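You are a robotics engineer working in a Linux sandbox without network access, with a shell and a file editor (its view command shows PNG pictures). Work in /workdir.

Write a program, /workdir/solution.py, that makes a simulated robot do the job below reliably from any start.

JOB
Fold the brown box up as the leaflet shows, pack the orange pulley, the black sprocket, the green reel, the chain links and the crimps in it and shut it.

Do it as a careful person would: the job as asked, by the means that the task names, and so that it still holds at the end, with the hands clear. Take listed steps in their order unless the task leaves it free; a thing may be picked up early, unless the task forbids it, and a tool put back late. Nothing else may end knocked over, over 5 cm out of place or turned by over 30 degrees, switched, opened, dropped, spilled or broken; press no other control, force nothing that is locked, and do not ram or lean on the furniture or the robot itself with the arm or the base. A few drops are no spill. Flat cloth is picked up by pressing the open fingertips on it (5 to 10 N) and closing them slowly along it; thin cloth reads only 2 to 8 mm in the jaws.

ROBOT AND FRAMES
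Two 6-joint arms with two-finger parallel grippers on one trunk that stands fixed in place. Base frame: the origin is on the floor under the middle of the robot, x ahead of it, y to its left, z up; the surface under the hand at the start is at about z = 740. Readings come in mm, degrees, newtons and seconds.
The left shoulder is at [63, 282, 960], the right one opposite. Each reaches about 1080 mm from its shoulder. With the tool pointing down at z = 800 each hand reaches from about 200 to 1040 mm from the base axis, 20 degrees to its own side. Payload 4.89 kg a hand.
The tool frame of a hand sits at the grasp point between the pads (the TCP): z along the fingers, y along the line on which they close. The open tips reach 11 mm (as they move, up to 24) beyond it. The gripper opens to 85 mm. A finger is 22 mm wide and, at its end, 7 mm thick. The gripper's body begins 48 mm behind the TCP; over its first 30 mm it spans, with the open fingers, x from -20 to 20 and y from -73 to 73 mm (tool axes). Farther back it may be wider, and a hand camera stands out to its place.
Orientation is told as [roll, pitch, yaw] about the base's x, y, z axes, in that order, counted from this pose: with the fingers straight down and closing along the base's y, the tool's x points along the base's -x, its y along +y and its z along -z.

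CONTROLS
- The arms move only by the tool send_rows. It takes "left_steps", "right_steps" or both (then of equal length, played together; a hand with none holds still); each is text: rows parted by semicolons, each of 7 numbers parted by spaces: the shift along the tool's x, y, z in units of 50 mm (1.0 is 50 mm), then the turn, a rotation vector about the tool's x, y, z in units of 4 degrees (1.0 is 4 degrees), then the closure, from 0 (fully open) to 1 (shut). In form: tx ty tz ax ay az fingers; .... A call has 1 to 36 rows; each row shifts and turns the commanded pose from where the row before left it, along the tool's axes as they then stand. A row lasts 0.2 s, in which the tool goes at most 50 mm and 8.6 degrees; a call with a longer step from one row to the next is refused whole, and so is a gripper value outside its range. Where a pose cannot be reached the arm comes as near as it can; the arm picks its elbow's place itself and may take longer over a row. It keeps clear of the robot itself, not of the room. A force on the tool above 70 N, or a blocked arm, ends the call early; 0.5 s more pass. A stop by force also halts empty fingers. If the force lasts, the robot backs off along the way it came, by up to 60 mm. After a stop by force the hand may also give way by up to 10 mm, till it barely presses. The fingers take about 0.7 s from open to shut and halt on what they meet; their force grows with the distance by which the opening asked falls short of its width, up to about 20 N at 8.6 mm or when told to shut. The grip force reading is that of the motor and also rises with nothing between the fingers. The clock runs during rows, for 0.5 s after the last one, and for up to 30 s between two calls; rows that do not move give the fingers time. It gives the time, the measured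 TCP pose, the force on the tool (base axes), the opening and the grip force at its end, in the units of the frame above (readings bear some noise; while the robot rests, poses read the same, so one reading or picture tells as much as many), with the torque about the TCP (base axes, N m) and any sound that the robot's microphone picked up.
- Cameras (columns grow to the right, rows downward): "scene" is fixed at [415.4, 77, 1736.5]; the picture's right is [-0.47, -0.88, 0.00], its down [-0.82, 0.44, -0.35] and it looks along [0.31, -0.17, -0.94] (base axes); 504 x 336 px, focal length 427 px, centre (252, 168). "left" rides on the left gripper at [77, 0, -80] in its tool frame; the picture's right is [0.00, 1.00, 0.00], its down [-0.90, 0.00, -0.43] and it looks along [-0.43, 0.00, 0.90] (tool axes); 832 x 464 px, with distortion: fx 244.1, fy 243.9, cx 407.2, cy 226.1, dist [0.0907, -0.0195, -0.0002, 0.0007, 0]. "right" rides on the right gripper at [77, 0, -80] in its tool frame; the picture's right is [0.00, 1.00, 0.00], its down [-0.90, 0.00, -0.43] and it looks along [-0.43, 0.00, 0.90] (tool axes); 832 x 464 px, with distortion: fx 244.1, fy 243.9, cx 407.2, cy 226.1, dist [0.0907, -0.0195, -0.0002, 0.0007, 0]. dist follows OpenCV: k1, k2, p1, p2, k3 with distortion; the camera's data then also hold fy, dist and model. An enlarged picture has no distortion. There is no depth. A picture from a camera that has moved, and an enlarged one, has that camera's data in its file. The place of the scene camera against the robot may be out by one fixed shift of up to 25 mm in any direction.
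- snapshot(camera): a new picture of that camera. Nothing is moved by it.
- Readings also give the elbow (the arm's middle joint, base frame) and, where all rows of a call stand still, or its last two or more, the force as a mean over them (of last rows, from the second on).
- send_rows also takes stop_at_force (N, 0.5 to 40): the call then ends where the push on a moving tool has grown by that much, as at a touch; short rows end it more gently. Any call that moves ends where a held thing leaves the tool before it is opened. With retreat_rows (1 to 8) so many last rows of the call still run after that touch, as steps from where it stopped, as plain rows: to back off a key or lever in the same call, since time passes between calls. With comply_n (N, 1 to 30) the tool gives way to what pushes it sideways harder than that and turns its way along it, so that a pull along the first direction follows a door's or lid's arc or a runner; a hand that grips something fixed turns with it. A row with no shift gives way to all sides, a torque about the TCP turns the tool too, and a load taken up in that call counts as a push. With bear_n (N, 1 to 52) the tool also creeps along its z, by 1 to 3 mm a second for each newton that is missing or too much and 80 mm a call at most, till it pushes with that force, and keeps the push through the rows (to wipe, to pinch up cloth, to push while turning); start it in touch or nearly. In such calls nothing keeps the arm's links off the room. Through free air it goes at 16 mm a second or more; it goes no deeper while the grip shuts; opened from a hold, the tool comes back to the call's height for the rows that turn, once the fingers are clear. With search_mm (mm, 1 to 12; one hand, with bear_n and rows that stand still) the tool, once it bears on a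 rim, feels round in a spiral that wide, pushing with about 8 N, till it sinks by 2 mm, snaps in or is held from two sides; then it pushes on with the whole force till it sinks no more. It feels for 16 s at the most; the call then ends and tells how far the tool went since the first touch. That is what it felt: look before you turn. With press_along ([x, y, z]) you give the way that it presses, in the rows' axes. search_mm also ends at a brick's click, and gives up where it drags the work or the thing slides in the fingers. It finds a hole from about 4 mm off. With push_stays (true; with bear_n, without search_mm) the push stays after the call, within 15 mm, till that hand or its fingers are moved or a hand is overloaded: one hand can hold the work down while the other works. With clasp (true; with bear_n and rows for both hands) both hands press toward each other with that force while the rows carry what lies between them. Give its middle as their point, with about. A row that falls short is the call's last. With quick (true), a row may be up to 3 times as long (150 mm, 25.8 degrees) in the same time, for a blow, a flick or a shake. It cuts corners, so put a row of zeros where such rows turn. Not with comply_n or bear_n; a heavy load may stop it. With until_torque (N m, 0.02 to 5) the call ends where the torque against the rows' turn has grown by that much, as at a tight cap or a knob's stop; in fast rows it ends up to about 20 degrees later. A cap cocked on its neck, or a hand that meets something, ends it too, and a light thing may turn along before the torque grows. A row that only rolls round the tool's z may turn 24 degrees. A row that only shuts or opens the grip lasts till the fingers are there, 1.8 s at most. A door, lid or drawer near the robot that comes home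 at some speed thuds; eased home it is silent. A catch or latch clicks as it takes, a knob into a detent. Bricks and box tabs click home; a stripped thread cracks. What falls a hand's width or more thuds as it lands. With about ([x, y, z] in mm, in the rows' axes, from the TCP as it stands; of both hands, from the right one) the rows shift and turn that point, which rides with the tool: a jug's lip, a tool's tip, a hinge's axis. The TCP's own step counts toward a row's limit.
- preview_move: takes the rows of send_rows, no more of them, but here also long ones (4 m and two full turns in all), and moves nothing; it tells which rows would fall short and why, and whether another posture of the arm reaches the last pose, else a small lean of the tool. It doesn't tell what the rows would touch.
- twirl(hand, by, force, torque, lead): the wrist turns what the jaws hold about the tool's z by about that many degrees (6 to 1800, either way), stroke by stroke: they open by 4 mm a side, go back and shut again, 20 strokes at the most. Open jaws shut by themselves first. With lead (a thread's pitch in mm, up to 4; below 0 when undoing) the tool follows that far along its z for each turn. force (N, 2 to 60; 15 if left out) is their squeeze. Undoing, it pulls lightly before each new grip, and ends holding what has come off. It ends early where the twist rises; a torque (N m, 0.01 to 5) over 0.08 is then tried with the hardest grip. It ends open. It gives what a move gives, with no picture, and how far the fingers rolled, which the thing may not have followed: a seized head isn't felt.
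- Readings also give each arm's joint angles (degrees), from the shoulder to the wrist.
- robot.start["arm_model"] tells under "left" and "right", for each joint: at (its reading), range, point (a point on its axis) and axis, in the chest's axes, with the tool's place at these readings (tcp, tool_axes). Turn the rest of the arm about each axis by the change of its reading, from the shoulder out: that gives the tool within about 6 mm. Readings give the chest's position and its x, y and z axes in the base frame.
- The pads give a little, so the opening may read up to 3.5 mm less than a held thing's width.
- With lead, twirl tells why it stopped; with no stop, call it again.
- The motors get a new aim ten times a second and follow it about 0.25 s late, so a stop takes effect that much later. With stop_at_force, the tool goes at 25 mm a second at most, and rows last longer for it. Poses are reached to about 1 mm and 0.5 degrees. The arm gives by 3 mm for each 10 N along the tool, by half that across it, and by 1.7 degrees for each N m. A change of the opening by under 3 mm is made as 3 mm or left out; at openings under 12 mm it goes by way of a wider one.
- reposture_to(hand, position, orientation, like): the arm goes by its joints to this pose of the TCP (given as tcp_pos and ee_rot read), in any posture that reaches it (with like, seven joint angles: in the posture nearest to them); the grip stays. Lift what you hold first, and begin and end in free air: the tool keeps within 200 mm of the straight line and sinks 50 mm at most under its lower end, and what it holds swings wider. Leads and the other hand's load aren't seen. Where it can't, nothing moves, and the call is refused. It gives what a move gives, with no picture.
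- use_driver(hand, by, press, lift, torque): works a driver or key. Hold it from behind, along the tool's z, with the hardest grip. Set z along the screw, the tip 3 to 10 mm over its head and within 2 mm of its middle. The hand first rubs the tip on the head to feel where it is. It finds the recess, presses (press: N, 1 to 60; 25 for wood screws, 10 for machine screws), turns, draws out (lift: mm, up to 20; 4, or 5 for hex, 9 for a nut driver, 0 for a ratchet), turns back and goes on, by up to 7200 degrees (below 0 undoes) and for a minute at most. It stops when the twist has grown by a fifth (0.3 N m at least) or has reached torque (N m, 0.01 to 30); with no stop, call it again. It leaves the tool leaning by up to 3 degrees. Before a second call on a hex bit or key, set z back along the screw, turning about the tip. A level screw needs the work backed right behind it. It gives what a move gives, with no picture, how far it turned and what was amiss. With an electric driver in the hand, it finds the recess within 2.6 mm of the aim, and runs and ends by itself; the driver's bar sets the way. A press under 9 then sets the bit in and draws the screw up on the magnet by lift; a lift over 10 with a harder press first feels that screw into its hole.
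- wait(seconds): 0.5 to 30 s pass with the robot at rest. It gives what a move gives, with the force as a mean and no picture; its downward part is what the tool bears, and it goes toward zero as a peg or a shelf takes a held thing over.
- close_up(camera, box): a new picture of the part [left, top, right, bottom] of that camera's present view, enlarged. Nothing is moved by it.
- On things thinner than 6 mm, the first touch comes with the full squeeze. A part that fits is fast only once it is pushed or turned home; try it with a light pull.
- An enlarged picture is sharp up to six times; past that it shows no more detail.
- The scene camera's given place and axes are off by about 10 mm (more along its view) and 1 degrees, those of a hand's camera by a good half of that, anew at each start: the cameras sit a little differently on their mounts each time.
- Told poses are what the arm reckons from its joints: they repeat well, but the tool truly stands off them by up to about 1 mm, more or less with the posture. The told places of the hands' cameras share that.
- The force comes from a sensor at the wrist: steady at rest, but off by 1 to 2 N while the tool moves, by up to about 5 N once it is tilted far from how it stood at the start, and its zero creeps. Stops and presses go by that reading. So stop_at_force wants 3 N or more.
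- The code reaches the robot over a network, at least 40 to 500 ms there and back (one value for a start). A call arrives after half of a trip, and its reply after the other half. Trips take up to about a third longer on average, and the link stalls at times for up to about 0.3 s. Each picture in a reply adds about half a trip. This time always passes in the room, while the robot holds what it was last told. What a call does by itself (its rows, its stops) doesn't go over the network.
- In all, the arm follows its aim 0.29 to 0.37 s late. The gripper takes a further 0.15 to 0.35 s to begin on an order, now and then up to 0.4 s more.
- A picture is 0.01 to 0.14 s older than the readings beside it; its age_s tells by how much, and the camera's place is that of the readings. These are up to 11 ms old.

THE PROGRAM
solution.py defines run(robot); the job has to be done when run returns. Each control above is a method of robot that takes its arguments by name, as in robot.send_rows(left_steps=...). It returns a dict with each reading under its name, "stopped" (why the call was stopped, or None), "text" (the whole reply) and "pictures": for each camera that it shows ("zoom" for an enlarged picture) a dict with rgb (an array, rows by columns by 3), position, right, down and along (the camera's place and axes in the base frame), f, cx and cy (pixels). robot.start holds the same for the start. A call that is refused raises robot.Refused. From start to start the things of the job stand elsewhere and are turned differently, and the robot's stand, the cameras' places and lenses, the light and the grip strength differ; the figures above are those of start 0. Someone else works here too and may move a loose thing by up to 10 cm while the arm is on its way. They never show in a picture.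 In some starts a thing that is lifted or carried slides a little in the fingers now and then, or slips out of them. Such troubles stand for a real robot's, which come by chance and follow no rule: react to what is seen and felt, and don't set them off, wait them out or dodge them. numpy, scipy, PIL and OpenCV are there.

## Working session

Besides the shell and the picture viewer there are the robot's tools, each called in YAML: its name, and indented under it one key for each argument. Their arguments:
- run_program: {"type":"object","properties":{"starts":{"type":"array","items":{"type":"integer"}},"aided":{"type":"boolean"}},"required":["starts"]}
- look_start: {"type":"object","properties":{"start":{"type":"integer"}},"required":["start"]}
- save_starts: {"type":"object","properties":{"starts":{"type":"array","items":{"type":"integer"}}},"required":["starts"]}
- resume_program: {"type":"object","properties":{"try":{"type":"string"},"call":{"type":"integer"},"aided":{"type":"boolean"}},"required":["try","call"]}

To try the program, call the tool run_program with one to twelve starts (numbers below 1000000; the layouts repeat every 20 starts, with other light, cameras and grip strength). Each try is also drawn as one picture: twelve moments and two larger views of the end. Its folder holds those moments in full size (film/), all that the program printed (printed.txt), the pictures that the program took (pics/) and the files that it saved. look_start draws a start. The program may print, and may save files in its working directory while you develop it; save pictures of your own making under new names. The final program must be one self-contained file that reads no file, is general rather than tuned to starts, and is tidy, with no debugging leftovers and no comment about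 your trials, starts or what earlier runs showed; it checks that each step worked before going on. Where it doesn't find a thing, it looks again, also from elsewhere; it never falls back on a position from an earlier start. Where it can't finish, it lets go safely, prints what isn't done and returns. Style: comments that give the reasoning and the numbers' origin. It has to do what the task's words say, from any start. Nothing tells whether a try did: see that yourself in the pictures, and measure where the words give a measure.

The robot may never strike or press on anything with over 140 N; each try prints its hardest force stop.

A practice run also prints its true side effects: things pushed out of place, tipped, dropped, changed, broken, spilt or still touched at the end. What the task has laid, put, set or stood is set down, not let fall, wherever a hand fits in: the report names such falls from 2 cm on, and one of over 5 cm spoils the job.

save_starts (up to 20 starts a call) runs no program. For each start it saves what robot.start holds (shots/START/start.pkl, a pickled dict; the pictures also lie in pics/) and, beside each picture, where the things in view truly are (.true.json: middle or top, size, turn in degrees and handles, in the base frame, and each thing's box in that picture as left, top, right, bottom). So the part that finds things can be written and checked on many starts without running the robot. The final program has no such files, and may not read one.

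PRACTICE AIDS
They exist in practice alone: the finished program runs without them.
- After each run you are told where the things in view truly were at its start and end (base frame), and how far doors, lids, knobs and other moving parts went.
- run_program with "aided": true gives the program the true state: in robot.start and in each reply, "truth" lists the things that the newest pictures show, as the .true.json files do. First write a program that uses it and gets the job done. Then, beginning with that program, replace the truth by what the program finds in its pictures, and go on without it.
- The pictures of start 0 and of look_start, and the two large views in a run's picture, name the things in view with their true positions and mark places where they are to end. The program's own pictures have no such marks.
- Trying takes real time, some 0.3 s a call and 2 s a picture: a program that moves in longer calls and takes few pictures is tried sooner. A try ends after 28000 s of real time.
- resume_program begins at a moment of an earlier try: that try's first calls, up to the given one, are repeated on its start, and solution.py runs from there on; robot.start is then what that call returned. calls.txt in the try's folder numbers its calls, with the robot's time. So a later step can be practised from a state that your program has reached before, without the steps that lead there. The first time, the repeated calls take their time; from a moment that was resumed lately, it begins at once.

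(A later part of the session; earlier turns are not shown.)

View /tmp/s418.png

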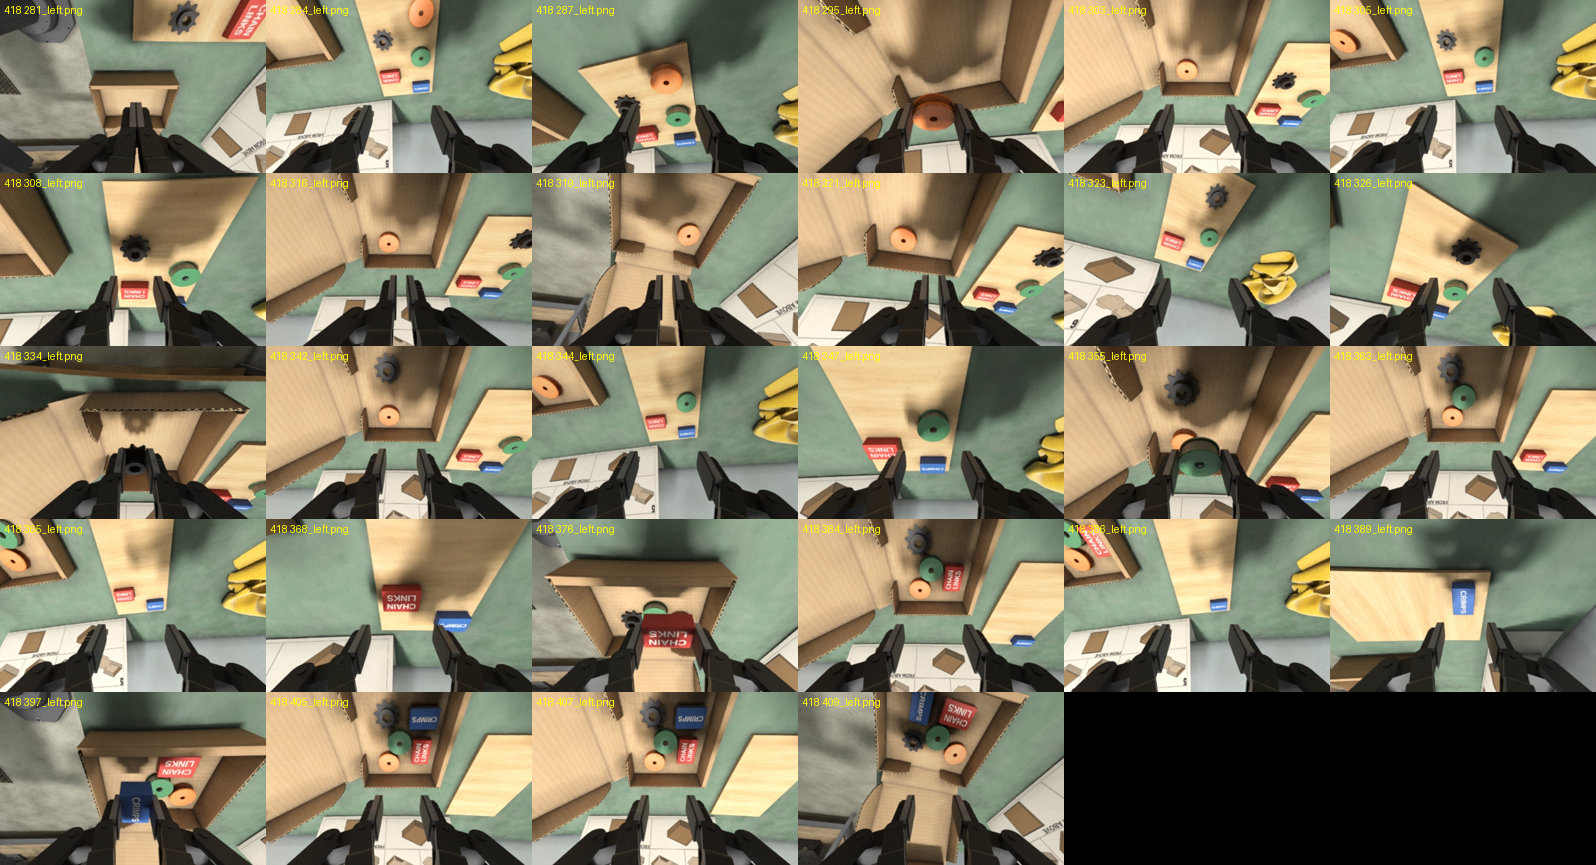

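View /tmp/s403.png

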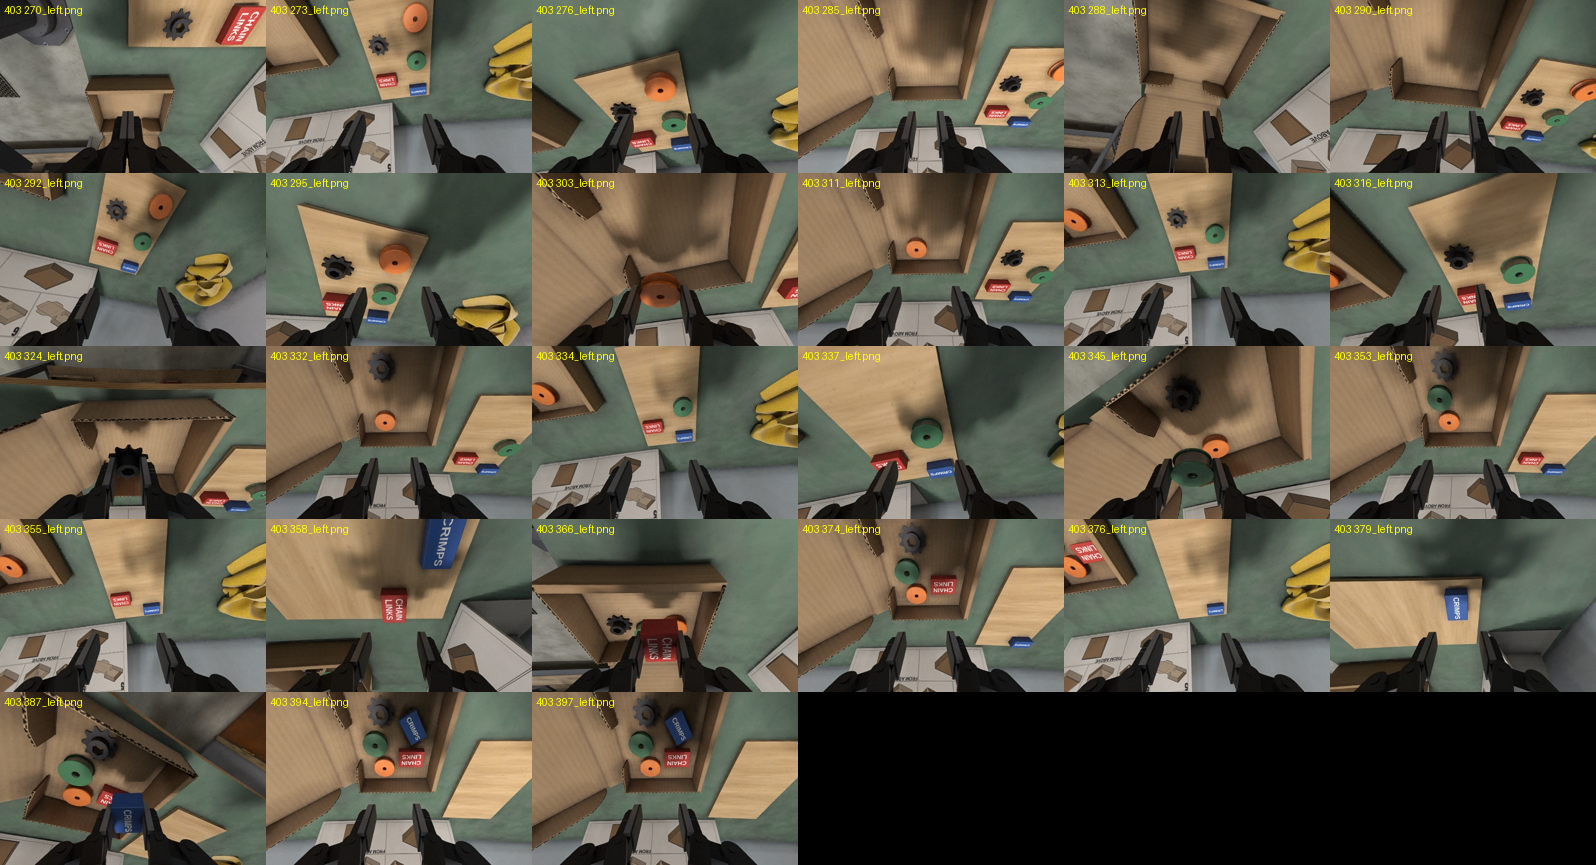

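View /tmp/s404.png

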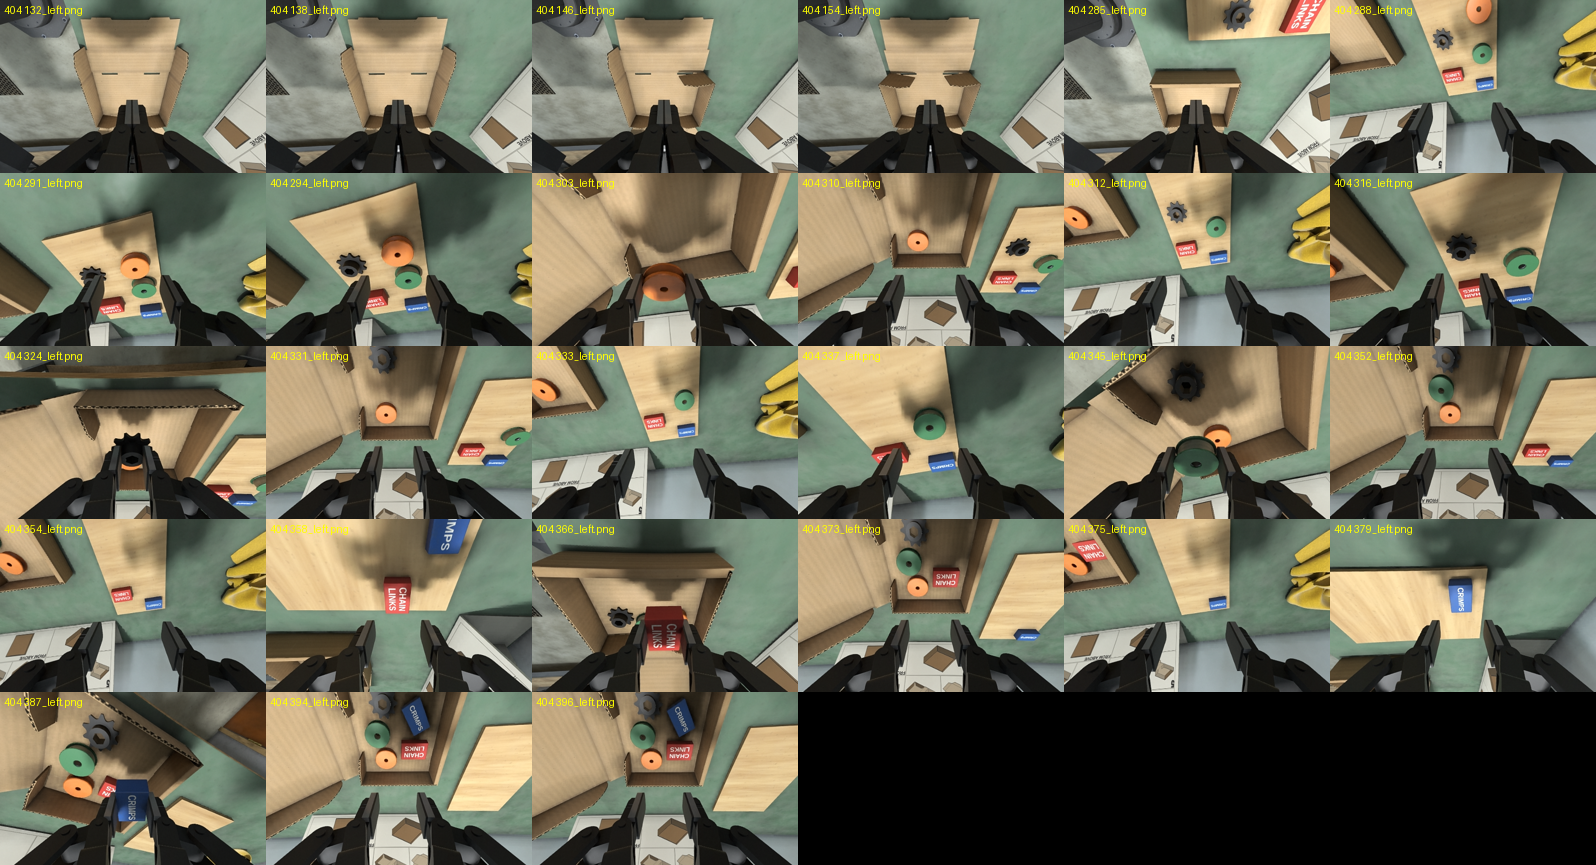

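```bash
cd /workdir && python3 - <<'EOF'
import glob, json
for d, lo, hi in (('runs/089_start418', 305, 334), ('runs/088_start403', 273, 303)):
    calls=[l.split() for l in open(d+'/calls.txt')]
    snaps=[i for i,c in enumerate(calls) if c[3]=='snapshot']
    pics=sorted(p for p in glob.glob(d+'/pics/*.png') if not p.split('/')[-1].startswith('000'))
    assert len(snaps)==len(pics),(len(snaps),len(pics))
    name={i:p.split('/')[-1] for i,p in zip(snaps,pics)}
    idx=[i for i in snaps if lo<=int(name[i][:3])<=hi]
    print(d)
    for i in range(idx[0], idx[-1]+1):
        print('  ',calls[i][0], '%.1f'%(float(calls[i][1])-float(calls[i-1][1])), calls[i][3], name.get(i,''))
EOF
cat runs/089_start418/pics/316_left.json | head -40; grep -n "print\|open(\|TODO\|debug\|truth" solution.py; python3 -m py_compile solution.py && echo compiles
```

```text
runs/089_start418
   257 0.4 snapshot 305_left.png
   258 1.9 preview_move 
   259 2.2 send_rows 
   260 0.3 snapshot 308_left.png
   261 1.4 preview_move 
   262 1.5 send_rows 
   263 3.4 send_rows 
   264 2.2 send_rows 
   265 2.1 send_rows 
   266 2.1 send_rows 
   267 2.8 send_rows 
   268 0.3 snapshot 316_left.png
   269 4.0 send_rows 
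   270 0.4 snapshot 319_left.png
   271 4.2 send_rows 
   272 0.3 snapshot 321_left.png
   273 3.6 send_rows 
   274 0.3 snapshot 323_left.png
   275 2.0 preview_move 
   276 2.1 send_rows 
   277 0.4 snapshot 326_left.png
   278 1.1 preview_move 
   279 1.5 send_rows 
   280 3.3 send_rows 
   281 2.1 send_rows 
   282 2.0 send_rows 
   283 4.1 send_rows 
   284 1.5 send_rows 
   285 0.3 snapshot 334_left.png
runs/088_start403
   228 0.1 snapshot 273_left.png
   229 2.2 preview_move 
   230 2.2 send_rows 
   231 0.0 snapshot 276_left.png
   232 1.2 preview_move 
   233 1.3 send_rows 
   234 3.4 send_rows 
   235 1.9 send_rows 
   236 1.4 send_rows 
   237 2.2 send_rows 
   238 1.4 send_rows 
   239 2.9 send_rows 
   240 0.1 snapshot 285_left.png
   241 3.5 send_rows 
   242 0.0 snapshot 288_left.png
   243 3.7 send_rows 
   244 0.1 snapshot 290_left.png
   245 3.0 send_rows 
   246 0.0 snapshot 292_left.png
   247 2.3 preview_move 
   248 2.2 send_rows 
   249 0.0 snapshot 295_left.png
   250 1.5 preview_move 
   251 1.3 send_rows 
   252 3.2 send_rows 
   253 2.0 send_rows 
   254 1.8 send_rows 
   255 4.0 send_rows 
   256 1.2 send_rows 
   257 0.0 snapshot 303_left.png
{"position": [546.5, -106.0, 969.4], "right": [-0.0449, 0.999, -0.0018], "down": [0.7549, 0.0351, 0.655], "along": [0.6543, 0.028, -0.7557], "f": 244.1, "cx": 407.2, "cy": 226.1, "fy": 243.9, "dist": [0.0907, -0.0195, -0.0002, 0.0007, 0], "model": "radial", "age_s": 0.043}1690:        print('Stopped: %s. Not done: %s.' % (trouble, ', '.join(s.__name__.replace('_', ' ') for s in steps)))
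1692:        print('The box is folded, packed and shut.')
compiles
```

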